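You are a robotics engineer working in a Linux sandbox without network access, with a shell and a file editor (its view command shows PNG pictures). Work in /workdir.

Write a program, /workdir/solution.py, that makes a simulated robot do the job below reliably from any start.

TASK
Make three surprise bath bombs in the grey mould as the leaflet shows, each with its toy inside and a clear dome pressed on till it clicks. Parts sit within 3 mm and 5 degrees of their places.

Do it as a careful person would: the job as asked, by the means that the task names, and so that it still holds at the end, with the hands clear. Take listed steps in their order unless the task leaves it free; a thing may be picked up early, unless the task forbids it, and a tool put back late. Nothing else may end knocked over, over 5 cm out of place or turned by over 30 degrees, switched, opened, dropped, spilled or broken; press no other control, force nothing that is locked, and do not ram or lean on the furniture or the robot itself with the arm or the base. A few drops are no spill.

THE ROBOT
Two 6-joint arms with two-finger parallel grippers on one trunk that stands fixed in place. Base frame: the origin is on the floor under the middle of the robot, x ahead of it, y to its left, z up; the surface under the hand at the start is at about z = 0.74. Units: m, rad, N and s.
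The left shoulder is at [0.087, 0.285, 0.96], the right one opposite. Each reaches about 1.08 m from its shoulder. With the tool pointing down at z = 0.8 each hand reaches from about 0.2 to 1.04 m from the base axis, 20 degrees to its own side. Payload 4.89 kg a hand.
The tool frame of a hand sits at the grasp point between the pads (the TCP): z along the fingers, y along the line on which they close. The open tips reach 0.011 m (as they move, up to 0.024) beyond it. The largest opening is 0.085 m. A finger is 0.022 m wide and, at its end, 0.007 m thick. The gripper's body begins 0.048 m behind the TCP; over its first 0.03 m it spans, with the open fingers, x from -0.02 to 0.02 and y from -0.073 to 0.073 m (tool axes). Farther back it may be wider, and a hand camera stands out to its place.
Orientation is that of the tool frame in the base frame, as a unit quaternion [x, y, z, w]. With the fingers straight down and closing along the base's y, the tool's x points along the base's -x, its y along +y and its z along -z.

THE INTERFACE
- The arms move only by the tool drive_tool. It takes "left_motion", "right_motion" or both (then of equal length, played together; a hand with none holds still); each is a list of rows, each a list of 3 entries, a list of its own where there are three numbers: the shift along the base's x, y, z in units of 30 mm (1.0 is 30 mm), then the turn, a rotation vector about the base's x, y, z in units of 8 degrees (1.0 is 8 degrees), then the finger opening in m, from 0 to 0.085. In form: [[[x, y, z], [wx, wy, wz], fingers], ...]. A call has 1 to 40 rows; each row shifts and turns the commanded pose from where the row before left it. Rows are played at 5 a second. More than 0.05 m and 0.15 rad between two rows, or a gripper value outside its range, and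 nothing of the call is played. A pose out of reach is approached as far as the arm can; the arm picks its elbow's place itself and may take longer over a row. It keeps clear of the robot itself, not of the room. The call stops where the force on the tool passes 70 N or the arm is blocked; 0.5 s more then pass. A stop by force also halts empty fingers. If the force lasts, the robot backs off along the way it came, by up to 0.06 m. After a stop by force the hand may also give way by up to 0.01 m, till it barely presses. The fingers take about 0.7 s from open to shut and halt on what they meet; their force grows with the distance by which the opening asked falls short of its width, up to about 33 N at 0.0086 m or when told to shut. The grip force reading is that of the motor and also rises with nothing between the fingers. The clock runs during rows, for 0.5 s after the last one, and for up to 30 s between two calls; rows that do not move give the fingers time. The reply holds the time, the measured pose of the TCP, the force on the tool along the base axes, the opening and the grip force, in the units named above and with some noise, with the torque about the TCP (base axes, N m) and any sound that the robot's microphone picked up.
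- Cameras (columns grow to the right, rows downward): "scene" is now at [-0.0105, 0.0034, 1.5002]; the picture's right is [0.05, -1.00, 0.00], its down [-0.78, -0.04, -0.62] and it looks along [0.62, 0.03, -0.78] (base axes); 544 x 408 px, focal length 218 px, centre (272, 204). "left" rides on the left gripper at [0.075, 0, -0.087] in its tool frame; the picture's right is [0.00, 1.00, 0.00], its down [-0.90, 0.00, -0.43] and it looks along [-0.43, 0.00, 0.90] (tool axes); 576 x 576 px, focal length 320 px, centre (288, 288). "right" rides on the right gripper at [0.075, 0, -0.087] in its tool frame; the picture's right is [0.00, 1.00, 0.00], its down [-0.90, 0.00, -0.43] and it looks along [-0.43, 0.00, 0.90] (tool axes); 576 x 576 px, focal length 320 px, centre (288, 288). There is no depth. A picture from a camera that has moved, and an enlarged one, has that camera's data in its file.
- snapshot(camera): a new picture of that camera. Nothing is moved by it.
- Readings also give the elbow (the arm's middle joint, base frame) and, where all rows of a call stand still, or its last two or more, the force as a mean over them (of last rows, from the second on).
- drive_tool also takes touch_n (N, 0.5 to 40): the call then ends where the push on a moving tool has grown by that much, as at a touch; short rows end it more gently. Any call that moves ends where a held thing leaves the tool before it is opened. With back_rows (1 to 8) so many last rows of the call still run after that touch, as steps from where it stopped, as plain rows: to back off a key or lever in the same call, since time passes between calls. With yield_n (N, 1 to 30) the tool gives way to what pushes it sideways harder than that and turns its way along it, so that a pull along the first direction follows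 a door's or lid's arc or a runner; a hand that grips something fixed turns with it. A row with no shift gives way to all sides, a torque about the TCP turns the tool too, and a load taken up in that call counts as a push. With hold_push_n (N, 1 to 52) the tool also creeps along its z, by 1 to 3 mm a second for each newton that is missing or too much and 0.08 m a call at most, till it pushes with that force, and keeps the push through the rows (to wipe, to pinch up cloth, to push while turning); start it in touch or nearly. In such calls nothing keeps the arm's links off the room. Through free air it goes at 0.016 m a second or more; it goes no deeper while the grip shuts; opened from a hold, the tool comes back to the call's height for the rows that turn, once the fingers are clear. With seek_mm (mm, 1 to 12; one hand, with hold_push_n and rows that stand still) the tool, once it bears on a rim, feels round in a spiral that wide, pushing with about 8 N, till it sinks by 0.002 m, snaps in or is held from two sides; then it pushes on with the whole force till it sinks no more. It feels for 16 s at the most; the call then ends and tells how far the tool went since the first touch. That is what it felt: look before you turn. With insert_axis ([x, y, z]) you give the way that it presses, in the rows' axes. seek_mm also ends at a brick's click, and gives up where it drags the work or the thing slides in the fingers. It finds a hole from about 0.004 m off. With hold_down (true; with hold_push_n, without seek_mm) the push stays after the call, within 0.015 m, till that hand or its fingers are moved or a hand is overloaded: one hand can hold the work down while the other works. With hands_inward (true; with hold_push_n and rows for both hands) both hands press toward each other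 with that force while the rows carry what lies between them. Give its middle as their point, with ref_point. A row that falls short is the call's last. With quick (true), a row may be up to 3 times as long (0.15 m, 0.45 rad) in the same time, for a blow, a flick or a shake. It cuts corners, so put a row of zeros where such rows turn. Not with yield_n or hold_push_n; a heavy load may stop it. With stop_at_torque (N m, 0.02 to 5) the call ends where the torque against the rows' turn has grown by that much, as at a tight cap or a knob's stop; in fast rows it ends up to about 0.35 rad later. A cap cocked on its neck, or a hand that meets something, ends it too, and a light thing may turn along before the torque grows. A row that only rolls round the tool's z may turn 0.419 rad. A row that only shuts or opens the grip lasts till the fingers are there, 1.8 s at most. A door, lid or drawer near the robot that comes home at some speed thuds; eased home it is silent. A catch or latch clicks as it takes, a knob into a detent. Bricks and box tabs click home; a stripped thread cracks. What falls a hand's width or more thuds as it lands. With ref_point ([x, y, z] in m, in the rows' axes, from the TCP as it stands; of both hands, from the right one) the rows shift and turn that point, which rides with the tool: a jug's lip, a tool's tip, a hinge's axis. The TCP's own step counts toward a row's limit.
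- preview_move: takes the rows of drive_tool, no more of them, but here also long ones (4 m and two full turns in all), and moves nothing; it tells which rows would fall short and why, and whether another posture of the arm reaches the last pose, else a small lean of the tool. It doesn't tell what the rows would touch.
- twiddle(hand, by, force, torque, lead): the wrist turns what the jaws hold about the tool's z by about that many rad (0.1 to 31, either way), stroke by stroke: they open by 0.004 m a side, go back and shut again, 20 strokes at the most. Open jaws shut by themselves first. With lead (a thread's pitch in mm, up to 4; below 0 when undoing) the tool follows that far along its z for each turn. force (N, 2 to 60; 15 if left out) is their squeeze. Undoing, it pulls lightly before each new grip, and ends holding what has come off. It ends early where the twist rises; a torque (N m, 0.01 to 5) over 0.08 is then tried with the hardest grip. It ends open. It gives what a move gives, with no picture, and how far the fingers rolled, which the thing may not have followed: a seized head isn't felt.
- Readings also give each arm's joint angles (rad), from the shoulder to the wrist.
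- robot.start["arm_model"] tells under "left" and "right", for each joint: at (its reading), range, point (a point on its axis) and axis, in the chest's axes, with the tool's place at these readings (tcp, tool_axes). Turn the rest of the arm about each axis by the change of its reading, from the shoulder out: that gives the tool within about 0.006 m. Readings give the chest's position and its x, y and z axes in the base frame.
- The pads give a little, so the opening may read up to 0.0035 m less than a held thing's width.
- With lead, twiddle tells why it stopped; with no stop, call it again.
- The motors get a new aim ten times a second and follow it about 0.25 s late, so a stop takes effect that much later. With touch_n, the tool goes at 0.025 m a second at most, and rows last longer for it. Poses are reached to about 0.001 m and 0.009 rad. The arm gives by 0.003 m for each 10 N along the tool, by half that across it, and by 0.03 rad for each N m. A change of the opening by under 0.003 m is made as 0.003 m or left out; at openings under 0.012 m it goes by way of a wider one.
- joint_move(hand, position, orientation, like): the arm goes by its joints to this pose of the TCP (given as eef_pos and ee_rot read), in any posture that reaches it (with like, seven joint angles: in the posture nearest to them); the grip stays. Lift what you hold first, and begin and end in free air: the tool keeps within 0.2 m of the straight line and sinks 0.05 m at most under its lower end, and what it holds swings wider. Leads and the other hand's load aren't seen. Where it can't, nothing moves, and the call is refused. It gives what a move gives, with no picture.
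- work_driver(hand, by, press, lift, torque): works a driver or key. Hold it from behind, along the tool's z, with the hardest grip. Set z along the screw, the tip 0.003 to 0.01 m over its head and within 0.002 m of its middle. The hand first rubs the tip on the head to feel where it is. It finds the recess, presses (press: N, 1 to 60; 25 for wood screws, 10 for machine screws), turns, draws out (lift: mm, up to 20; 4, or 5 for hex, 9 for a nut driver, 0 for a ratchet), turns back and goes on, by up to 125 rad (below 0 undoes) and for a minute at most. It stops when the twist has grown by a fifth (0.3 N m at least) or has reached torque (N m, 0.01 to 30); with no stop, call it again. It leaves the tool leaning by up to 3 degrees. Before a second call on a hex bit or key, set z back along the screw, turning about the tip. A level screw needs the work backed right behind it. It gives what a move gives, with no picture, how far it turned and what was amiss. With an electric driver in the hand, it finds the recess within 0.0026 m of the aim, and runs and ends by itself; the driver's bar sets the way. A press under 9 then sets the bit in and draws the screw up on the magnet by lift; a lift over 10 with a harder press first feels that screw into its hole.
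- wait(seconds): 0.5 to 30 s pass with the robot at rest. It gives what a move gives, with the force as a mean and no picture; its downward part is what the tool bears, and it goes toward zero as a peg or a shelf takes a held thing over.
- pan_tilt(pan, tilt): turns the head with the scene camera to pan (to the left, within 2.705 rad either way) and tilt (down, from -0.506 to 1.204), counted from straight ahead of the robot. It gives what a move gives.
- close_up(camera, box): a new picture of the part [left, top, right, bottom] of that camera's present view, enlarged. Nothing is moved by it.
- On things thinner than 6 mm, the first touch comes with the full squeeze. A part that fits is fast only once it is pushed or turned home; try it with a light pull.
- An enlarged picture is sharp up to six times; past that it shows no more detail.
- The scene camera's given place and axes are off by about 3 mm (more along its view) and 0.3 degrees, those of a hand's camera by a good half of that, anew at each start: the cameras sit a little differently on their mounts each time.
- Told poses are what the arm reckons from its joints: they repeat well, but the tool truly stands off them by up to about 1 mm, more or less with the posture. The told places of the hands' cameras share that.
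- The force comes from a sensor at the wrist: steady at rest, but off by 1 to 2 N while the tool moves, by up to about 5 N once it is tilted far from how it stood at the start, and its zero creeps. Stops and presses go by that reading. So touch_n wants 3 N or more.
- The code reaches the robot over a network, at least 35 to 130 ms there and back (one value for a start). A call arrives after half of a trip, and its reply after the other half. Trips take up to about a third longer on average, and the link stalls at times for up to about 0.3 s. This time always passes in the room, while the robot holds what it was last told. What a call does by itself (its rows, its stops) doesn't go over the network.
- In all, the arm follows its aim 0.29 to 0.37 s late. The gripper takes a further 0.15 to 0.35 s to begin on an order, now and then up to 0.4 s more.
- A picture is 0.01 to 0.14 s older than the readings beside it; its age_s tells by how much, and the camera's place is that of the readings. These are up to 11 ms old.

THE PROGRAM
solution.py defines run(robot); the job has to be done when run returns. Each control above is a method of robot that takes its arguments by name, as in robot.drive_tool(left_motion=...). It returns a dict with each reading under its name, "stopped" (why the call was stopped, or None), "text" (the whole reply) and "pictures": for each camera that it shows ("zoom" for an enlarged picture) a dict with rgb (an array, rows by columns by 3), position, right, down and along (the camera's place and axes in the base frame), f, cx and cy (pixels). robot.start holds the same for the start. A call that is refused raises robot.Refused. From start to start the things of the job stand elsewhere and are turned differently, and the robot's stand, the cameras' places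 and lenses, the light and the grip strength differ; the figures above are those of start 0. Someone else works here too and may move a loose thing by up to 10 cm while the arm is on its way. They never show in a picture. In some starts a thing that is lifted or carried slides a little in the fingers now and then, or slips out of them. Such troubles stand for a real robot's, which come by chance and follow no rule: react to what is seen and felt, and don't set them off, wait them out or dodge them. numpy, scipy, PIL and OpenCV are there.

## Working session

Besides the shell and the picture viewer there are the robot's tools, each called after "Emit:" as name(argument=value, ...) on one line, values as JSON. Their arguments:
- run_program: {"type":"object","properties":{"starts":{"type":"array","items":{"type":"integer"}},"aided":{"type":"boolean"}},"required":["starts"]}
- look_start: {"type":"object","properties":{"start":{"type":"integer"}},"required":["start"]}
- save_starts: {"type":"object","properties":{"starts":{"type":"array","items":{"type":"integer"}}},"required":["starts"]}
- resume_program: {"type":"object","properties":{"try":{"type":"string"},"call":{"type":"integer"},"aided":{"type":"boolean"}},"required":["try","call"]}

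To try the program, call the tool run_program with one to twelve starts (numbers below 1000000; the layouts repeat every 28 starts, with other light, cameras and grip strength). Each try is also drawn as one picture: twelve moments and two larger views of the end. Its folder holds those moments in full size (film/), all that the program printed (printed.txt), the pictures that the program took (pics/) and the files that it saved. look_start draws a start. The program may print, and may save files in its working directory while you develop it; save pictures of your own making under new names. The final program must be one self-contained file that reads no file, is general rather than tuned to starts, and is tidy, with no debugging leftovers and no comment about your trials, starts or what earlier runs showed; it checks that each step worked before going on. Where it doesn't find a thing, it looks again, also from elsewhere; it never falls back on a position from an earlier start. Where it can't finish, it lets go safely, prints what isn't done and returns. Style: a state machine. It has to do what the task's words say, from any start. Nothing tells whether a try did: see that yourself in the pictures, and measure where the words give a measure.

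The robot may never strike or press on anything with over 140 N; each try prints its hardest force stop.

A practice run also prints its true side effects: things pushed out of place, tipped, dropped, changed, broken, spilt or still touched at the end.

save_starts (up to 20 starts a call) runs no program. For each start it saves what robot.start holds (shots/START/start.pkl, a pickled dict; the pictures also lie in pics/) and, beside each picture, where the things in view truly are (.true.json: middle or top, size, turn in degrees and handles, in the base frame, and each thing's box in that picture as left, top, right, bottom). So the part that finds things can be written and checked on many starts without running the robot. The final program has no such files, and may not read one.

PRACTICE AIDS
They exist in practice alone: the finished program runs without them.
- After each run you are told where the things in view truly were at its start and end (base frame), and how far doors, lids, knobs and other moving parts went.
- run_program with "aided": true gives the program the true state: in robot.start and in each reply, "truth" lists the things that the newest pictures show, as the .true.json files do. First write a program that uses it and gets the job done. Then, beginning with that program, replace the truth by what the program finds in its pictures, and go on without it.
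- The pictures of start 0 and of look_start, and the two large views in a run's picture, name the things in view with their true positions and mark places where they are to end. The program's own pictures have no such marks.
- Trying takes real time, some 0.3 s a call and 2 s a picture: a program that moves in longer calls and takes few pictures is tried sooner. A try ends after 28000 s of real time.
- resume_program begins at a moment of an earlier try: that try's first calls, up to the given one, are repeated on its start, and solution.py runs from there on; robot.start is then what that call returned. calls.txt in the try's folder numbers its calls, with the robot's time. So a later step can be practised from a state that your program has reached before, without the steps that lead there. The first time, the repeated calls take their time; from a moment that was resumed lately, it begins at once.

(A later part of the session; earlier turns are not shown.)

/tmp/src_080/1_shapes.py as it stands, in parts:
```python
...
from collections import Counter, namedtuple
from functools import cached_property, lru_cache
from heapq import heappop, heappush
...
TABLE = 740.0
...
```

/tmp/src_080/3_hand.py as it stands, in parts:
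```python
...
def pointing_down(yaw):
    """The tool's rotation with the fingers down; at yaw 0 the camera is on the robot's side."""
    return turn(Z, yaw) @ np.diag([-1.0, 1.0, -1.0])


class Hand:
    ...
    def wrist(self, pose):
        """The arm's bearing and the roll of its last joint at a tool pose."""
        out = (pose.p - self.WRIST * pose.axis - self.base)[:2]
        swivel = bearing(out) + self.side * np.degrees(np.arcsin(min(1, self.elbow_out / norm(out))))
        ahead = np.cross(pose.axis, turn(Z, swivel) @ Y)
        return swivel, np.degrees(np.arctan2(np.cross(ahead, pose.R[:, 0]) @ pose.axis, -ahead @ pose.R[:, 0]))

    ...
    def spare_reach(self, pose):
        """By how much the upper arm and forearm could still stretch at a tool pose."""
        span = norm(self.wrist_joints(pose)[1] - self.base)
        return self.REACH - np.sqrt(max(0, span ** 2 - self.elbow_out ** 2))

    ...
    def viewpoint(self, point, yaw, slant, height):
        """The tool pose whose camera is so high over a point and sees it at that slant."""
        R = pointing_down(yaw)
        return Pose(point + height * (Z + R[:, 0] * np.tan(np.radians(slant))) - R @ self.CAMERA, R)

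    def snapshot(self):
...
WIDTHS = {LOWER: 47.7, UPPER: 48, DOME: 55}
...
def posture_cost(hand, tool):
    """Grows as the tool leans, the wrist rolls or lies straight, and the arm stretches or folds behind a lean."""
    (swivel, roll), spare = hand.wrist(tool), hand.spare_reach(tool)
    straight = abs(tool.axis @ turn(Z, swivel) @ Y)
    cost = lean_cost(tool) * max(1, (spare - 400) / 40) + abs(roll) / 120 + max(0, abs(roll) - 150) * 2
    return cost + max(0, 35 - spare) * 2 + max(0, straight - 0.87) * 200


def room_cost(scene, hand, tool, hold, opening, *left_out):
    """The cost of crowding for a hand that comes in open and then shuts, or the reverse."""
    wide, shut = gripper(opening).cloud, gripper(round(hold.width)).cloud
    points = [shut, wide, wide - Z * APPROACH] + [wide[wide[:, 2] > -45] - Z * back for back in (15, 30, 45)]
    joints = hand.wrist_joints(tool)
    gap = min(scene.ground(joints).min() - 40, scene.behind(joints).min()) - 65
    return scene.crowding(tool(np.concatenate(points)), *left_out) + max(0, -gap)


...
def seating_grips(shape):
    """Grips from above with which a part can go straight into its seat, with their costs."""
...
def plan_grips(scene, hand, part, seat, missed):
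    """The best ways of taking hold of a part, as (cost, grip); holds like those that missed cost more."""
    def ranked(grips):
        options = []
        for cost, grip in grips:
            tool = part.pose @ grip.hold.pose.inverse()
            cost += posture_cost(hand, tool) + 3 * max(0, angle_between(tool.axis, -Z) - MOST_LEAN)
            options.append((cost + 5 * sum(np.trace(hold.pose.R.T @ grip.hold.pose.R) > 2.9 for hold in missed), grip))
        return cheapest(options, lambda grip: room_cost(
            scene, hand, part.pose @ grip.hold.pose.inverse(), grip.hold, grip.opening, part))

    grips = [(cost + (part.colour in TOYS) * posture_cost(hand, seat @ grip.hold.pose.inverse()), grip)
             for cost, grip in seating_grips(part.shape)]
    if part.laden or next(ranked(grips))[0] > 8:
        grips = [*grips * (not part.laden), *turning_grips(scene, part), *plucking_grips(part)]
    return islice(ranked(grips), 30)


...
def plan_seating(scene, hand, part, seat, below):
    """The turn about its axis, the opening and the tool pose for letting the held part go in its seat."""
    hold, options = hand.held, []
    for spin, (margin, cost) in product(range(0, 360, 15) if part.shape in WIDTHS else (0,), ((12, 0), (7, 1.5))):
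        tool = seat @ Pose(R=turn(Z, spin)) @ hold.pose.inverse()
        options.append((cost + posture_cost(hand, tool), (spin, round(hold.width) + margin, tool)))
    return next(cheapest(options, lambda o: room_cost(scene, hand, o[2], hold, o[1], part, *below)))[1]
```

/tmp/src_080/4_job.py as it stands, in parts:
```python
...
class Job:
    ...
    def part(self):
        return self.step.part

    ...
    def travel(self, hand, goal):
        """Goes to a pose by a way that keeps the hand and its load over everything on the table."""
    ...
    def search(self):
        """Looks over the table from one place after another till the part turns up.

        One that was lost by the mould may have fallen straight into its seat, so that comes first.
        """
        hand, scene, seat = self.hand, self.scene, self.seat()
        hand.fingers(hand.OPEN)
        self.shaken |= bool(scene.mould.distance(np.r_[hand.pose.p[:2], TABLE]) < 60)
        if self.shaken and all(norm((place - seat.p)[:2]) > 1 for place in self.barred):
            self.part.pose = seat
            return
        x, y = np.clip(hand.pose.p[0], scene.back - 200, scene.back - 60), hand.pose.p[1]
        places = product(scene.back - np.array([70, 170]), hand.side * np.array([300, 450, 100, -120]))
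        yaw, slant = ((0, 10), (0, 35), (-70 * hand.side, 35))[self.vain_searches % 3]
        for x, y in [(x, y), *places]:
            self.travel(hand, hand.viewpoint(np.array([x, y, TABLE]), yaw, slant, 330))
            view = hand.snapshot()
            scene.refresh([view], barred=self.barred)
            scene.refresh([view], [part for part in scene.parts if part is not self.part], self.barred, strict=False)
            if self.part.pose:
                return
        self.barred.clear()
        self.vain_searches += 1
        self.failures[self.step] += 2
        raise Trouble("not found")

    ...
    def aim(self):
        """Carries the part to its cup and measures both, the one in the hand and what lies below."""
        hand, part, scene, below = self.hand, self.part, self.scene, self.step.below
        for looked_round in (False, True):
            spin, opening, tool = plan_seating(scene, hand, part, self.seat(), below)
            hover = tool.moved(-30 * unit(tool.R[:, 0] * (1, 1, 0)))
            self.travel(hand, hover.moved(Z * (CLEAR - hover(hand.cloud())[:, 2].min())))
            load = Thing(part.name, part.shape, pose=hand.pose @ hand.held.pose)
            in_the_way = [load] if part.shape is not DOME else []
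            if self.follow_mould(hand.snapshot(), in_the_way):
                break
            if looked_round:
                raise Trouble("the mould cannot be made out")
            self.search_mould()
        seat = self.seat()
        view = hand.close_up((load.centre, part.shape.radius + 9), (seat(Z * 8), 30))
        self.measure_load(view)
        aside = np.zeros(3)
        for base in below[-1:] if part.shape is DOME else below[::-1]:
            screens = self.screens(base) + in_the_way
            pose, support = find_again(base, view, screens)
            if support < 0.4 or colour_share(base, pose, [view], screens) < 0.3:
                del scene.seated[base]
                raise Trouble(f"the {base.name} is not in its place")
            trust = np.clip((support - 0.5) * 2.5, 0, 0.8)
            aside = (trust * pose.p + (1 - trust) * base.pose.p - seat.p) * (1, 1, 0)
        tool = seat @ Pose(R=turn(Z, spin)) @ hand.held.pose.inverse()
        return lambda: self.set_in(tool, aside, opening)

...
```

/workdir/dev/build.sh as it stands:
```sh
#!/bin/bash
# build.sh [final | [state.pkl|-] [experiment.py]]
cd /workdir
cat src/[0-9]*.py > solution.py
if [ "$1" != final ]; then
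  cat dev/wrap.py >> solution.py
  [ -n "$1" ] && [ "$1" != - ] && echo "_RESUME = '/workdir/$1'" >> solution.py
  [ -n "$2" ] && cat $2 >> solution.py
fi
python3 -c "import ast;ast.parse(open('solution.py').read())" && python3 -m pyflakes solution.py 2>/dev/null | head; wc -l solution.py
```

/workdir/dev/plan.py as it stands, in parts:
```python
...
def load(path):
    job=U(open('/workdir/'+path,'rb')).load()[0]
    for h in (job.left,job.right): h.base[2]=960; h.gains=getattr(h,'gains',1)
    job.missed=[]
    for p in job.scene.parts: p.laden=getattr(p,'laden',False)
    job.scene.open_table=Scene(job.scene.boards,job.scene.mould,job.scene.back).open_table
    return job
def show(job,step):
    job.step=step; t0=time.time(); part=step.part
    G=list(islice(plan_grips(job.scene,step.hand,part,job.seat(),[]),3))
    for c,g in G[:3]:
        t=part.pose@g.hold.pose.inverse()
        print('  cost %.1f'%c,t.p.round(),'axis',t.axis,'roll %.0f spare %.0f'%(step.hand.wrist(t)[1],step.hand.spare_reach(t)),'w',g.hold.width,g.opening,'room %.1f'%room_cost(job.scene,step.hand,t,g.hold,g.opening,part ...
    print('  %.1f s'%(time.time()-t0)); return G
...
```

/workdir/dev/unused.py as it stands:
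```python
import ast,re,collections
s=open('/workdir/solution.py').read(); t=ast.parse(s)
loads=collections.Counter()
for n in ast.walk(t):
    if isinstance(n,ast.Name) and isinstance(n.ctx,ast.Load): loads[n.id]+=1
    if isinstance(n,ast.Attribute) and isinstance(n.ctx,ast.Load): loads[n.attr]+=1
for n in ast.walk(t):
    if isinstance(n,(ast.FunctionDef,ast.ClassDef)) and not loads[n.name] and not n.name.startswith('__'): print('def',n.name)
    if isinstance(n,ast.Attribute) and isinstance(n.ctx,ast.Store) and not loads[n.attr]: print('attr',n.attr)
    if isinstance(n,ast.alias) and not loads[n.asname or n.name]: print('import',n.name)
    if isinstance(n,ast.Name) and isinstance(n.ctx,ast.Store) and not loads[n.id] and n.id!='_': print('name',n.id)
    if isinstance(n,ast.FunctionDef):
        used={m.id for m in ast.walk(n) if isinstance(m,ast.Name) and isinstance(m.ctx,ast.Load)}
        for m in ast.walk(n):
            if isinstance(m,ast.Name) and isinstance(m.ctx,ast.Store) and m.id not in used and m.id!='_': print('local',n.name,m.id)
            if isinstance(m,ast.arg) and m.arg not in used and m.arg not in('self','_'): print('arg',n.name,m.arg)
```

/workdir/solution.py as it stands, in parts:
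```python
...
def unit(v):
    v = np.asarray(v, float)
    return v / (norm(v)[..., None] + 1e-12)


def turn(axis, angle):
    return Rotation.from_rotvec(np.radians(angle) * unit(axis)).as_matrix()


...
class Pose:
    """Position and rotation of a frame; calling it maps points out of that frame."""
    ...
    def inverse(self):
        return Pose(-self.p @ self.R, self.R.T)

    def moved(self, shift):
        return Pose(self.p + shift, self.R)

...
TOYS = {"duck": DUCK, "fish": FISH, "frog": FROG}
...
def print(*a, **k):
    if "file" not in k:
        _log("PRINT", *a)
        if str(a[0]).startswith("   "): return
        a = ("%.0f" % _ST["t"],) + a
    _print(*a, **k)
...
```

```bash
cd /workdir; python3 - <<'E'
import sys
sys.path.insert(0,'dev'); from sub import sub
sub('3_hand.py',
("""        \"\"\"The tool pose whose camera is so high over a point and sees it at that slant.\"\"\"
        R = pointing_down(yaw)
        return Pose(point + height * (Z + R[:, 0] * np.tan(np.radians(slant))) - R @ self.CAMERA, R)
""","""        \"\"\"The tool pose whose camera is so high over a point and sees it at that slant, or the nearest in reach.\"\"\"
        R = pointing_down(yaw)
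        pose = Pose(point + height * (Z + R[:, 0] * np.tan(np.radians(slant))) - R @ self.CAMERA, R)
        return pose.moved(unit((self.base - pose.p) * (1, 1, 0)) * 1.4 * max(0, 12 - self.spare_reach(pose)))
"""),
("""def room_cost(""","""def hovering(tool):
    \"\"\"Where the tool stops over a seat: a little beyond it, so that its camera sees past the load.\"\"\"
    return tool.moved(Z * 65 - 30 * unit(tool.R[:, 0] * (1, 1, 0)))


def seatings(hand, hold, seat, step):
    \"\"\"For turns of a held part about its axis in steps, or the one of a toy: the posture's cost, turn and tool.\"\"\"
    for spin in range(0, 360, step) if hold.shape in WIDTHS else (0,):
        tool = seat @ Pose(R=turn(Z, spin)) @ hold.pose.inverse()
        yield posture_cost(hand, tool) + 2 * max(0, 8 - hand.spare_reach(hovering(tool))), spin, tool


def room_cost("""),
("""    grips = [(cost + (part.colour in TOYS) * posture_cost(hand, seat @ grip.hold.pose.inverse()), grip)
             for cost, grip in seating_grips(part.shape)]
""","""    grips = [(cost + min(seatings(hand, grip.hold, seat, 60))[0], grip) for cost, grip in seating_grips(part.shape)]
"""),
("""    hold, options = hand.held, []
    for spin, (margin, cost) in product(range(0, 360, 15) if part.shape in WIDTHS else (0,), ((12, 0), (7, 1.5))):
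        tool = seat @ Pose(R=turn(Z, spin)) @ hold.pose.inverse()
        options.append((cost + posture_cost(hand, tool), (spin, round(hold.width) + margin, tool)))
""","""    hold = hand.held
    options = [(cost + tight, (spin, round(hold.width) + margin, tool))
               for cost, spin, tool in seatings(hand, hold, seat, 15) for margin, tight in ((12, 0), (7, 1.5))]
"""))
sub('4_job.py',
("""            hover = tool.moved(-30 * unit(tool.R[:, 0] * (1, 1, 0)))
""","""            hover = hovering(tool)
"""))
E
dev/build.sh final; awk 'length>120' solution.py; cd dev; cat lib.py | head -8; cat > /tmp/t.py <<'E'
import sys; sys.path.insert(0,'/workdir/dev')
from plan import *
job=load('runs/081_start320/state_339.pkl'); h=job.left
for s in (job.steps[8],):
    s.part.pose=Pose(s.part.pose.p); print(s.part.name,s.part.pose.p)
    for d in (0,12,28):
        job.scene.mould.pose=job.scene.mould.pose.moved(X*d); job.step=s; print('seat',job.seat().p)
        G=show(job,s); h.held=G[0][1].hold
        spin,op,tool=plan_seating(job.scene,h,s.part,job.seat(),s.below); print('   seat spare %.0f hover %.0f roll %.0f'%(h.spare_reach(tool),h.spare_reach(hovering(tool)),h.wrist(tool)[1]),tool.axis)
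for p in ((730,-200),(730,-300),(720,120),(730,660)):
    v=h.viewpoint(np.array([*p,740.]),0,10,330); print(p,v.p,h.spare_reach(v))
E
python3 /tmp/t.py
```

```text
1844 solution.py
import sys,pickle,glob,time,json,os
sys.path.insert(0,'/workdir/dev')
from sheet import sheet
exec(compile(''.join(open(f).read() for f in sorted(glob.glob('/workdir/src/[0-9]*.py'))),'/tmp/all.py','exec'))
open('/tmp/all.py','w').write(''.join(open(f).read() for f in sorted(glob.glob('/workdir/src/[0-9]*.py'))))
np.set_printoptions(precision=2,suppress=True,linewidth=170)
STARTS=(0,1,3,4,5,6,7,8,9,10,11,12)
def data(s): return pickle.load(open(f'/workdir/data/{s}.pkl','rb'))
purple upper shell [719. 269. 748.]
seat [ 718.18 -180.13  771.49]
  cost 0.6 [719. 269. 772.] axis [ 0.  0. -1.] roll 16 spare 255 w 48 62 room 0.0 
  cost 0.7 [719. 269. 772.] axis [ 0.  0. -1.] roll 1 spare 255 w 48 62 room 0.0 
  cost 0.8 [719. 269. 772.] axis [ 0.  0. -1.] roll -29 spare 255 w 48 62 room 0.0 
  0.6 s
   seat spare 35 hover 13 roll 55 [ 0.  0. -1.]
seat [ 730.18 -180.13  771.49]
  cost 4.7 [715. 269. 774.] axis [ 0.21  0.   -0.98] roll 2 spare 309 w 48 62 room 0.0 
  cost 4.7 [715. 268. 774.] axis [ 0.2   0.05 -0.98] roll 18 spare 303 w 48 62 room 0.0 
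  cost 4.8 [715. 270. 774.] axis [ 0.2  -0.05 -0.98] roll -14 spare 310 w 48 62 room 0.0 
  0.6 s
   seat spare 82 hover 44 roll -6 [ 0.16 -0.13 -0.98]
seat [ 758.18 -180.13  771.49]
  cost 4.7 [715. 269. 774.] axis [ 0.21  0.   -0.98] roll 2 spare 309 w 48 62 room 0.0 
  cost 4.7 [715. 268. 774.] axis [ 0.2   0.05 -0.98] roll 18 spare 303 w 48 62 room 0.0 
  cost 4.8 [715. 270. 774.] axis [ 0.2  -0.05 -0.98] roll -14 spare 310 w 48 62 room 0.0 
  0.6 s
   seat spare 60 hover 23 roll -7 [ 0.16 -0.13 -0.98]
(730, -200) [ 695.23 -153.44  983.  ] 28.916389979108885
(730, -300) [ 633.84 -181.56  983.  ] 52.16497736261158
(720, 120) [736.81 120.   983.  ] 138.1491657959889
(730, 660) [746.81 660.   983.  ] 150.17510757842922
```

```bash
cd /workdir; head -32 src/1_shapes.py; python3 - <<'E'
import sys
sys.path.insert(0,'dev'); from sub import sub
sub('4_job.py',
("""            self.travel(hand, hand.viewpoint(np.array([x, y, TABLE]), yaw, slant, 330))
""","""            with suppress(Trouble):     # a look from short of the place will do
                self.travel(hand, hand.viewpoint(np.array([x, y, TABLE]), yaw, slant, 330))
"""))
sub('1_shapes.py',("from functools import","from contextlib import suppress\nfrom functools import"))
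E
dev/build.sh runs/081_start320/state_358.pkl dev/one.py
```

```text
"""Makes three surprise bath bombs in the grey mould.

The hand cameras find each part by its colour and measure it by fitting its shape to the
edges in close-ups. The left hand sets the shells, the right hand the toys and the domes.
After survey and calibrate, the states for each part are

    next_step -> locate -> approach -> grasp -> aim -> set_in -> check (-> adjust, or press)

A part that lies badly goes by way of put_down or hand_over. A trouble in any state leads to
recover, and the part is looked for anew. Lengths are in mm and angles in degrees.
"""
from collections import Counter, namedtuple
from functools import cached_property, lru_cache
from heapq import heappop, heappush
from itertools import islice, product

import cv2
import numpy as np
from scipy import ndimage
from scipy.spatial.transform import Rotation

# What the leaflet shows for each cup: lower shell (as the dot), toy, upper shell; and the way
# that the toys face, in the mould's frame.
RECIPE = [("pink", "duck", "white"), ("blue", "fish", "yellow"), ("green", "frog", "purple")]
TOY_HEADING = -30

TABLE = 740.0
X, Y, Z = np.eye(3)


# ---------------------------------------------------------------- geometry

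1995 solution.py
```

Emit:
resume_program(try="081_start320", call=358, aided=true)

```text
start 320: the program ran to its end; ended at 905 s after 66 calls; force stops 0; side effects: none; picture: runs/083_start320/film.png
truly, at the start (base frame, m): three cup mould middle [0.704, -0.102, 0.749], turned -84.0 degrees; lower shell middle [0.634, 0.081, 0.761], turned -156.0 degrees; tiny toy duck middle [0.768, -0.491, 0.758], turned -21.0 degrees; upper shell middle [0.715, 0.185, 0.759], turned -90.0 degrees; lower shell middle [0.577, 0.283, 0.761], turned -162.0 degrees; upper shell middle [0.734, 0.123, 0.759], turned -3.0 degrees; lower shell middle [0.603, 0.187, 0.761], turned -84.0 degrees; tiny toy frog middle [0.696, -0.34, 0.758], turned 109.0 degrees; upper shell middle [0.715, 0.27, 0.759], turned -90.0 degrees; mould dome middle [0.585, -0.249, 0.769], turned 140.0 degrees; mould dome middle [0.601, -0.384, 0.773], turned 99.0 degrees; mould dome middle [0.648, -0.503, 0.773], turned 98.0 degrees; shell board middle [0.67, 0.185, 0.744], turned -90.0 degrees; toy and dome board middle [0.67, -0.405, 0.744], turned -90.0 degrees; leaflet middle [0.882, -0.11, 0.873], turned -90.0 degrees; kitchen scale tare button middle [0.817, 0.29, 0.759], slid to -0.0 (shut 0.0, open 0.002)
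truly, at the end (base frame, m): three cup mould middle [0.704, -0.102, 0.749], turned -84.0 degrees; lower shell middle [0.702, -0.021, 0.761], turned -163.0 degrees; upper shell middle [0.702, -0.022, 0.783], turned -84.0 degrees; lower shell middle [0.71, -0.101, 0.761], turned 174.0 degrees; upper shell middle [0.711, -0.101, 0.783], turned -10.0 degrees; lower shell middle [0.719, -0.18, 0.761], turned -108.0 degrees; upper shell middle [0.719, -0.18, 0.783], turned -99.0 degrees; mould dome middle [0.585, -0.249, 0.769], turned 140.0 degrees; mould dome middle [0.601, -0.384, 0.773], turned 99.0 degrees; mould dome middle [0.648, -0.503, 0.773], turned 98.0 degrees; leaflet middle [0.882, -0.11, 0.873], turned -90.0 degrees; toy and dome board middle [0.67, -0.405, 0.744], turned -90.0 degrees; strip and cover board middle [0.72, -0.372, 0.558], turned -90.0 degrees; measuring jug middle [0.865, -0.525, 0.812], turned -90.0 degrees; shell board middle [0.67, 0.185, 0.744], turned -90.0 degrees
truly, parts that move: kitchen scale tare button slides from 0 (shut) to 2 (open) mm: -0 at the start, -0 to -0 on the way, -0 at the end
904 VERDICT BAD [('T', None), ('D', None)] | BAD [('T', None), ('D', None)] | frog 1.9mm +0+0 | BAD [('D', None)]
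```

```bash
cd /workdir; cp -r src /tmp/src_083; dev/build.sh
```

```text
1982 solution.py
```

Emit:
run_program(starts=[337,340,341,343,345,346,347,348], aided=true)

```text
start 337: the program ran to its end; ended at 879 s after 419 calls; force stops 0; side effects: none; picture: runs/084_start337/film.png
truly, at the start (base frame, m): three cup mould middle [0.62, 0.031, 0.749], turned -89.0 degrees; lower shell middle [0.615, 0.338, 0.761], turned 45.0 degrees; tiny toy duck middle [0.472, -0.181, 0.758], turned -75.0 degrees; upper shell middle [0.498, 0.17, 0.752], turned -124.0 degrees; lower shell middle [0.483, 0.428, 0.761], turned -14.0 degrees; tiny toy fish middle [0.635, -0.13, 0.758], turned 127.0 degrees; upper shell middle [0.599, 0.226, 0.759], turned -75.0 degrees; lower shell middle [0.486, 0.306, 0.761], turned 150.0 degrees; tiny toy frog middle [0.475, -0.314, 0.758], turned 104.0 degrees; upper shell middle [0.636, 0.424, 0.759], turned -114.0 degrees; mould dome middle [0.46, -0.117, 0.769], turned 102.0 degrees; mould dome middle [0.635, -0.239, 0.773], turned 163.0 degrees; mould dome middle [0.61, -0.343, 0.773], turned -90.0 degrees; toy and dome board middle [0.57, -0.255, 0.744], turned -90.0 degrees; kitchen scale tare button middle [0.717, 0.44, 0.759], slid to -0.0 (shut 0.0, open 0.002); shell board middle [0.565, 0.338, 0.744], turned -90.0 degrees
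truly, at the end (base frame, m): three cup mould middle [0.62, 0.031, 0.749], turned -90.0 degrees; lower shell middle [0.625, 0.11, 0.761], turned 44.0 degrees; upper shell middle [0.625, 0.111, 0.783], turned -78.0 degrees; lower shell middle [0.626, 0.031, 0.761], turned -98.0 degrees; upper shell middle [0.626, 0.032, 0.783], turned -89.0 degrees; lower shell middle [0.627, -0.049, 0.761], turned 106.0 degrees; upper shell middle [0.627, -0.049, 0.783], turned -158.0 degrees; mould dome middle [0.626, -0.049, 0.777], turned 112.0 degrees; mould dome middle [0.625, 0.111, 0.777], turned 166.0 degrees; mould dome middle [0.626, 0.031, 0.777], turned -44.0 degrees; shell board middle [0.565, 0.338, 0.744], turned -90.0 degrees; toy and dome board middle [0.57, -0.255, 0.744], turned -90.0 degrees; measuring jug middle [0.765, -0.375, 0.812], turned -90.0 degrees
truly, parts that move: kitchen scale tare button slides from 0 (shut) to 2 (open) mm: -0 at the start, -0 to -0 on the way, -0 at the end
132 blue lower shell: it slipped out
141 blue lower shell: what was seen is not the part
460 frog: it slipped out
878 All three bath bombs are made.
878 VERDICT duck 1.4mm +1+0 | fish 0.9mm +0+1 | frog 0.0mm +1+0

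start 340: the program ran to its end; ended at 766 s after 362 calls; force stops 0; side effects: none; picture: runs/084_start340/film.png
truly, at the start (base frame, m): three cup mould middle [0.657, -0.004, 0.749], turned 119.0 degrees; lower shell middle [0.625, 0.2, 0.761], turned -90.0 degrees; tiny toy duck middle [0.731, -0.186, 0.758], turned -117.0 degrees; upper shell middle [0.763, 0.271, 0.759], turned 35.0 degrees; lower shell middle [0.59, 0.382, 0.761], turned 62.0 degrees; tiny toy fish middle [0.645, -0.253, 0.758], turned -2.0 degrees; upper shell middle [0.715, 0.2, 0.759], turned -90.0 degrees; lower shell middle [0.674, 0.293, 0.761], turned 67.0 degrees; tiny toy frog middle [0.566, -0.217, 0.758], turned 116.0 degrees; upper shell middle [0.703, 0.378, 0.759], turned 148.0 degrees; mould dome middle [0.539, -0.286, 0.768], turned -105.0 degrees; mould dome middle [0.751, -0.316, 0.773], turned -91.0 degrees; mould dome middle [0.702, -0.391, 0.773], turned -91.0 degrees; shell board middle [0.67, 0.285, 0.744], turned -90.0 degrees; toy and dome board middle [0.664, -0.303, 0.744], turned -91.0 degrees; leaflet middle [0.882, -0.01, 0.873], turned -90.0 degrees
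truly, at the end (base frame, m): three cup mould middle [0.658, -0.005, 0.749], turned 119.0 degrees; lower shell middle [0.691, -0.077, 0.761], turned -122.0 degrees; upper shell middle [0.691, -0.078, 0.783], turned 5.0 degrees; lower shell middle [0.652, -0.008, 0.761], turned 29.0 degrees; upper shell middle [0.653, -0.008, 0.783], turned -121.0 degrees; lower shell middle [0.614, 0.062, 0.761], turned 51.0 degrees; upper shell middle [0.614, 0.062, 0.783], turned 118.0 degrees; mould dome middle [0.614, 0.063, 0.777], turned -28.0 degrees; mould dome middle [0.691, -0.078, 0.777], turned -63.0 degrees; toy and dome board middle [0.664, -0.303, 0.744], turned -91.0 degrees; shell board middle [0.67, 0.285, 0.744], turned -90.0 degrees
truly, parts that move: kitchen scale tare button slides from 0 (shut) to 2 (open) mm: -0 at the start, -0 to -0 on the way, -0 at the end
766 All three bath bombs are made.
766 VERDICT duck 1.5mm +0+0 | fish 0.3mm +0+0 | frog 1.5mm -1+0

start 341: the program ran to its end; ended at 862 s after 428 calls; force stops 0; side effects: none; picture: runs/084_start341/film.png
truly, at the start (base frame, m): three cup mould middle [0.664, 0.051, 0.749], turned -123.0 degrees; lower shell middle [0.584, 0.248, 0.761], turned -96.0 degrees; tiny toy duck middle [0.557, -0.192, 0.758], turned 164.0 degrees; upper shell middle [0.732, 0.35, 0.759], turned 61.0 degrees; lower shell middle [0.603, 0.417, 0.761], turned -88.0 degrees; tiny toy fish middle [0.619, -0.264, 0.758], turned 4.0 degrees; upper shell middle [0.699, 0.25, 0.759], turned -88.0 degrees; lower shell middle [0.587, 0.346, 0.761], turned -146.0 degrees; tiny toy frog middle [0.65, -0.356, 0.758], turned -75.0 degrees; upper shell middle [0.693, 0.42, 0.759], turned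 -88.0 degrees; mould dome middle [0.638, -0.17, 0.773], turned -45.0 degrees; mould dome middle [0.694, -0.263, 0.773], turned -87.0 degrees; mould dome middle [0.735, -0.342, 0.773], turned 62.0 degrees; shell board middle [0.651, 0.334, 0.744], turned -88.0 degrees; toy and dome board middle [0.654, -0.265, 0.744], turned -87.0 degrees; leaflet middle [0.882, 0.04, 0.873], turned -90.0 degrees
truly, at the end (base frame, m): three cup mould middle [0.663, 0.051, 0.749], turned -124.0 degrees; lower shell middle [0.712, 0.115, 0.761], turned -116.0 degrees; upper shell middle [0.712, 0.115, 0.783], turned 43.0 degrees; lower shell middle [0.668, 0.049, 0.761], turned -132.0 degrees; upper shell middle [0.668, 0.048, 0.783], turned -109.0 degrees; lower shell middle [0.624, -0.018, 0.761], turned -179.0 degrees; upper shell middle [0.624, -0.018, 0.783], turned -138.0 degrees; mould dome middle [0.712, 0.115, 0.777], turned -26.0 degrees; mould dome middle [0.623, -0.019, 0.777], turned -68.0 degrees; mould dome middle [0.668, 0.048, 0.777], turned 90.0 degrees; shell board middle [0.651, 0.334, 0.744], turned -88.0 degrees; toy and dome board middle [0.654, -0.265, 0.744], turned -87.0 degrees
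truly, parts that move: kitchen scale tare button slides from 0 (shut) to 2 (open) mm: -0 at the start, -0 to -0 on the way, -0 at the end
451 yellow upper shell: it slipped out
525 purple upper shell: it slipped out
557 purple upper shell: it slipped out
862 All three bath bombs are made.
862 VERDICT duck 0.6mm +0+1 | fish 0.3mm +1+1 | frog 1.5mm +0+1

start 343: the program ran to its end; ended at 1007 s after 468 calls; force stops 0; side effects: none; picture: runs/084_start343/film.png
truly, at the start (base frame, m): three cup mould middle [0.673, -0.053, 0.749], turned 82.0 degrees; lower shell middle [0.576, 0.15, 0.761], turned -103.0 degrees; tiny toy duck middle [0.587, -0.361, 0.758], turned 134.0 degrees; upper shell middle [0.683, 0.22, 0.759], turned -19.0 degrees; lower shell middle [0.625, 0.32, 0.761], turned -90.0 degrees; tiny toy fish middle [0.603, -0.308, 0.758], turned 10.0 degrees; upper shell middle [0.715, 0.15, 0.759], turned -90.0 degrees; lower shell middle [0.592, 0.232, 0.761], turned 167.0 degrees; tiny toy frog middle [0.561, -0.284, 0.758], turned 114.0 degrees; upper shell middle [0.727, 0.306, 0.759], turned -144.0 degrees; mould dome middle [0.676, -0.243, 0.773], turned -39.0 degrees; mould dome middle [0.672, -0.341, 0.773], turned -51.0 degrees; mould dome middle [0.707, -0.444, 0.773], turned -171.0 degrees; toy and dome board middle [0.656, -0.354, 0.744], turned -92.0 degrees; shell board middle [0.67, 0.235, 0.744], turned -90.0 degrees; leaflet middle [0.882, -0.06, 0.873], turned -90.0 degrees
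truly, at the end (base frame, m): three cup mould middle [0.673, -0.052, 0.749], turned 82.0 degrees; lower shell middle [0.655, -0.132, 0.761], turned -127.0 degrees; upper shell middle [0.655, -0.132, 0.783], turned -42.0 degrees; lower shell middle [0.667, -0.052, 0.761], turned -98.0 degrees; upper shell middle [0.667, -0.051, 0.783], turned -18.0 degrees; lower shell middle [0.679, 0.027, 0.761], turned 155.0 degrees; upper shell middle [0.679, 0.027, 0.783], turned -167.0 degrees; mould dome middle [0.667, -0.052, 0.777], turned -32.0 degrees; mould dome middle [0.679, 0.028, 0.777], turned -15.0 degrees; mould dome middle [0.655, -0.131, 0.777], turned -138.0 degrees; toy and dome board middle [0.656, -0.354, 0.744], turned -92.0 degrees
truly, parts that move: kitchen scale tare button slides from 0 (shut) to 2 (open) mm: -0 at the start, -0 to -0 on the way, -0 at the end
233 duck: it has been moved
536 yellow upper shell: it slipped out
545 yellow upper shell: what was seen is not the part
1007 All three bath bombs are made.
1007 VERDICT duck 1.7mm +0+0 | fish 1.2mm +0+0 | frog 1.1mm +0+0

start 345: the program ran to its end; ended at 754 s after 373 calls; force stops 0; side effects: none; picture: runs/084_start345/film.png
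truly, at the start (base frame, m): three cup mould middle [0.566, -0.113, 0.749], turned 105.0 degrees; lower shell middle [0.54, 0.079, 0.761], turned 5.0 degrees; tiny toy duck middle [0.507, -0.273, 0.75], turned -2.0 degrees; upper shell middle [0.648, 0.177, 0.759], turned -90.0 degrees; lower shell middle [0.598, 0.259, 0.761], turned 11.0 degrees; tiny toy fish middle [0.539, -0.504, 0.758], turned 130.0 degrees; upper shell middle [0.724, 0.191, 0.759], turned 1.0 degrees; lower shell middle [0.571, 0.166, 0.761], turned 138.0 degrees; tiny toy frog middle [0.69, -0.251, 0.75], turned -44.0 degrees; upper shell middle [0.689, 0.057, 0.759], turned 90.0 degrees; mould dome middle [0.66, -0.317, 0.773], turned -90.0 degrees; mould dome middle [0.66, -0.405, 0.773], turned -90.0 degrees; mould dome middle [0.547, -0.377, 0.773], turned 133.0 degrees; toy and dome board middle [0.62, -0.405, 0.744], turned -90.0 degrees; leaflet middle [0.832, -0.11, 0.873], turned -90.0 degrees; shell board middle [0.62, 0.185, 0.744], turned -90.0 degrees
truly, at the end (base frame, m): three cup mould middle [0.565, -0.113, 0.749], turned 105.0 degrees; lower shell middle [0.58, -0.191, 0.761], turned -26.0 degrees; upper shell middle [0.58, -0.192, 0.783], turned -134.0 degrees; lower shell middle [0.56, -0.115, 0.761], turned -19.0 degrees; upper shell middle [0.561, -0.115, 0.783], turned -32.0 degrees; lower shell middle [0.539, -0.038, 0.761], turned 107.0 degrees; upper shell middle [0.538, -0.038, 0.783], turned 106.0 degrees; mould dome middle [0.539, -0.037, 0.777], turned -46.0 degrees; mould dome middle [0.56, -0.114, 0.777], turned -51.0 degrees; mould dome middle [0.581, -0.192, 0.777], turned 131.0 degrees; toy and dome board middle [0.62, -0.405, 0.744], turned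 -90.0 degrees
truly, parts that move: kitchen scale tare button slides from 0 (shut) to 2 (open) mm: -0 at the start, -0 to -0 on the way, -0 at the end
754 All three bath bombs are made.
754 VERDICT duck 0.8mm +0+0 | fish 0.5mm +1+0 | frog 0.6mm -1+0

start 346: the program ran to its end; ended at 731 s after 373 calls; force stops 0; side effects: none; picture: runs/084_start346/film.png
truly, at the start (base frame, m): three cup mould middle [0.625, -0.081, 0.749], turned 90.0 degrees; lower shell middle [0.575, 0.15, 0.761], turned -90.0 degrees; tiny toy duck middle [0.599, -0.377, 0.758], turned 139.0 degrees; upper shell middle [0.663, 0.172, 0.759], turned 176.0 degrees; lower shell middle [0.521, 0.334, 0.761], turned -48.0 degrees; tiny toy fish middle [0.562, -0.334, 0.758], turned 73.0 degrees; upper shell middle [0.664, 0.091, 0.757], turned -126.0 degrees; lower shell middle [0.563, 0.219, 0.761], turned 163.0 degrees; tiny toy frog middle [0.552, -0.398, 0.758], turned -166.0 degrees; upper shell middle [0.665, 0.32, 0.759], turned -90.0 degrees; mould dome middle [0.66, -0.267, 0.773], turned -90.0 degrees; mould dome middle [0.66, -0.355, 0.773], turned -90.0 degrees; mould dome middle [0.668, -0.456, 0.773], turned -58.0 degrees; toy and dome board middle [0.62, -0.355, 0.744], turned -90.0 degrees; measuring jug middle [0.815, -0.475, 0.812], turned -90.0 degrees; shell board middle [0.62, 0.235, 0.744], turned -90.0 degrees
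truly, at the end (base frame, m): three cup mould middle [0.625, -0.081, 0.749], turned 90.0 degrees; lower shell middle [0.618, -0.161, 0.761], turned -89.0 degrees; upper shell middle [0.618, -0.161, 0.783], turned 175.0 degrees; lower shell middle [0.619, -0.08, 0.761], turned -94.0 degrees; upper shell middle [0.62, -0.081, 0.783], turned -97.0 degrees; lower shell middle [0.619, -0.001, 0.761], turned 149.0 degrees; upper shell middle [0.619, 0.0, 0.783], turned -106.0 degrees; mould dome middle [0.619, -0.081, 0.777], turned -77.0 degrees; mould dome middle [0.619, -0.001, 0.777], turned -37.0 degrees; mould dome middle [0.619, -0.161, 0.777], turned 0.0 degrees; toy and dome board middle [0.62, -0.355, 0.744], turned -90.0 degrees; shell board middle [0.62, 0.235, 0.744], turned -90.0 degrees
truly, parts that move: kitchen scale tare button slides from 0 (shut) to 2 (open) mm: -0 at the start, -0 to -0 on the way, -0 at the end
731 All three bath bombs are made.
731 VERDICT duck 1.0mm +0+0 | fish 1.0mm +0+0 | frog 1.4mm +0+0

start 347: the program ran to its end; ended at 764 s after 374 calls; force stops 0; side effects: none; picture: runs/084_start347/film.png
truly, at the start (base frame, m): three cup mould middle [0.714, -0.009, 0.749], turned -91.0 degrees; lower shell middle [0.593, 0.196, 0.761], turned 79.0 degrees; tiny toy duck middle [0.589, -0.405, 0.758], turned -57.0 degrees; upper shell middle [0.741, 0.276, 0.759], turned -30.0 degrees; lower shell middle [0.625, 0.37, 0.761], turned -90.0 degrees; tiny toy fish middle [0.781, -0.262, 0.75], turned -69.0 degrees; upper shell middle [0.694, 0.182, 0.759], turned 8.0 degrees; lower shell middle [0.574, 0.278, 0.761], turned -69.0 degrees; tiny toy frog middle [0.586, -0.14, 0.75], turned -175.0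 degrees; upper shell middle [0.715, 0.37, 0.759], turned -90.0 degrees; mould dome middle [0.656, -0.187, 0.773], turned -6.0 degrees; mould dome middle [0.71, -0.305, 0.773], turned -90.0 degrees; mould dome middle [0.606, -0.328, 0.773], turned -177.0 degrees; shell board middle [0.67, 0.285, 0.744], turned -90.0 degrees; kitchen scale tare button middle [0.817, 0.39, 0.759], slid to -0.0 (shut 0.0, open 0.002); toy and dome board middle [0.67, -0.305, 0.744], turned -90.0 degrees
truly, at the end (base frame, m): three cup mould middle [0.714, -0.009, 0.749], turned -91.0 degrees; lower shell middle [0.721, 0.071, 0.761], turned 77.0 degrees; upper shell middle [0.721, 0.071, 0.783], turned -31.0 degrees; lower shell middle [0.72, -0.008, 0.761], turned -136.0 degrees; upper shell middle [0.72, -0.008, 0.783], turned 5.0 degrees; lower shell middle [0.719, -0.09, 0.761], turned -85.0 degrees; upper shell middle [0.719, -0.09, 0.783], turned -136.0 degrees; mould dome middle [0.72, -0.009, 0.777], turned 20.0 degrees; mould dome middle [0.718, -0.089, 0.777], turned -63.0 degrees; toy and dome board middle [0.67, -0.305, 0.744], turned -90.0 degrees; shell board middle [0.67, 0.285, 0.744], turned -90.0 degrees
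truly, parts that move: kitchen scale tare button slides from 0 (shut) to 2 (open) mm: -0 at the start, -0 to -0 on the way, -0 at the end
764 All three bath bombs are made.
764 VERDICT duck 1.7mm +2+0 | fish 1.0mm -1+0 | frog 0.6mm +0+0

start 348: the program ran to its end; ended at 877 s after 419 calls; force stops 0; side effects: none; picture: runs/084_start348/film.png
truly, at the start (base frame, m): three cup mould middle [0.704, -0.102, 0.749], turned -84.0 degrees; lower shell middle [0.634, 0.081, 0.761], turned -156.0 degrees; upper shell middle [0.715, 0.185, 0.759], turned -90.0 degrees; lower shell middle [0.577, 0.283, 0.761], turned -162.0 degrees; tiny toy fish middle [0.546, -0.512, 0.748], turned 95.0 degrees; upper shell middle [0.734, 0.123, 0.759], turned -3.0 degrees; lower shell middle [0.603, 0.187, 0.761], turned -84.0 degrees; tiny toy frog middle [0.696, -0.34, 0.758], turned 109.0 degrees; upper shell middle [0.715, 0.27, 0.759], turned -90.0 degrees; mould dome middle [0.585, -0.249, 0.769], turned 140.0 degrees; mould dome middle [0.601, -0.384, 0.773], turned 99.0 degrees; mould dome middle [0.648, -0.503, 0.773], turned 98.0 degrees; shell board middle [0.67, 0.185, 0.744], turned -90.0 degrees; toy and dome board middle [0.67, -0.405, 0.744], turned -90.0 degrees; kitchen scale tare button middle [0.817, 0.29, 0.759], slid to -0.0 (shut 0.0, open 0.002); kitchen scale middle [0.903, 0.345, 0.749], turned -90.0 degrees
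truly, at the end (base frame, m): three cup mould middle [0.704, -0.102, 0.749], turned -84.0 degrees; lower shell middle [0.701, -0.022, 0.761], turned -148.0 degrees; upper shell middle [0.701, -0.022, 0.783], turned -84.0 degrees; lower shell middle [0.71, -0.101, 0.761], turned 173.0 degrees; upper shell middle [0.71, -0.101, 0.783], turned 4.0 degrees; lower shell middle [0.719, -0.181, 0.761], turned -78.0 degrees; upper shell middle [0.718, -0.181, 0.783], turned -84.0 degrees; mould dome middle [0.701, -0.022, 0.777], turned 158.0 degrees; mould dome middle [0.718, -0.181, 0.777], turned 154.0 degrees; mould dome middle [0.71, -0.101, 0.777], turned -170.0 degrees; toy and dome board middle [0.67, -0.405, 0.744], turned -90.0 degrees
truly, parts that move: kitchen scale tare button slides from 0 (shut) to 2 (open) mm: -0 at the start, -0 to -0 on the way, -0 at the end
877 All three bath bombs are made.
877 VERDICT duck 0.4mm +1+0 | fish 1.0mm +0+0 | frog 0.7mm +0+0
```

```bash
cd /workdir; grep -h -B3 "it slipped out" runs/084_start341/log.txt runs/084_start343/log.txt | grep -v PRINT | cut -c1-150; dev/build.sh final; awk 'length>120' solution.py; python3 dev/unused.py; grep -n -i -E "open\(|pickle|truth|start [0-9]|debug" solution.py; cp solution.py /tmp/final_085.py
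```

```text
 439 #222 GRASP yellow upper shell w 85.3
 439 #222    tool [698.8 250.5 771.3] lean 0 roll 6 open 62 width 48 room 0.0 
 451 #227    drive [698.4 250.3 794.9] F [-0.4, 0.2, -0.1] w 41.0 stopped in row 5 (left hand): the held thing left the tool; the commanded pose is no
--
 514 #264 GRASP purple upper shell w 85.3
 514 #264    tool [693.2 420.6 771.3] lean 0 roll 2 open 62 width 48 room 0.0 
 525 #269    drive [693.7 420.  794.5] F [-0.2, 0.0, 0.1] w 40.7 stopped in row 6 (left hand): the held thing left the tool; the commanded pose is now
--
 544 #281    tool [695.4 418.8 771.2] lean 0 roll 3 open 62 width 48 room 0.0 
 555 #286 AIM purple upper shell w 46.8
 557 #287    drive [692.1 386.5 836.6] F [0.1, 0.1, 0.4] w 41.0 stopped in row 6 (left hand): the held thing left the tool; the commanded pose is now 
--
 521 #244    tool [714.7 149.3 771.2] lean 0 roll -4 open 62 width 48 room 0.0 
 533 #249 AIM yellow upper shell w 46.4
 536 #250    drive [704.2  42.2 837.5] F [0.0, 0.0, -0.4] w 40.0 stopped in row 11 (left hand): the held thing left the tool; the commanded pose is no
1846 solution.py
arg outline eye
arg outline eye
arg outline eye
```

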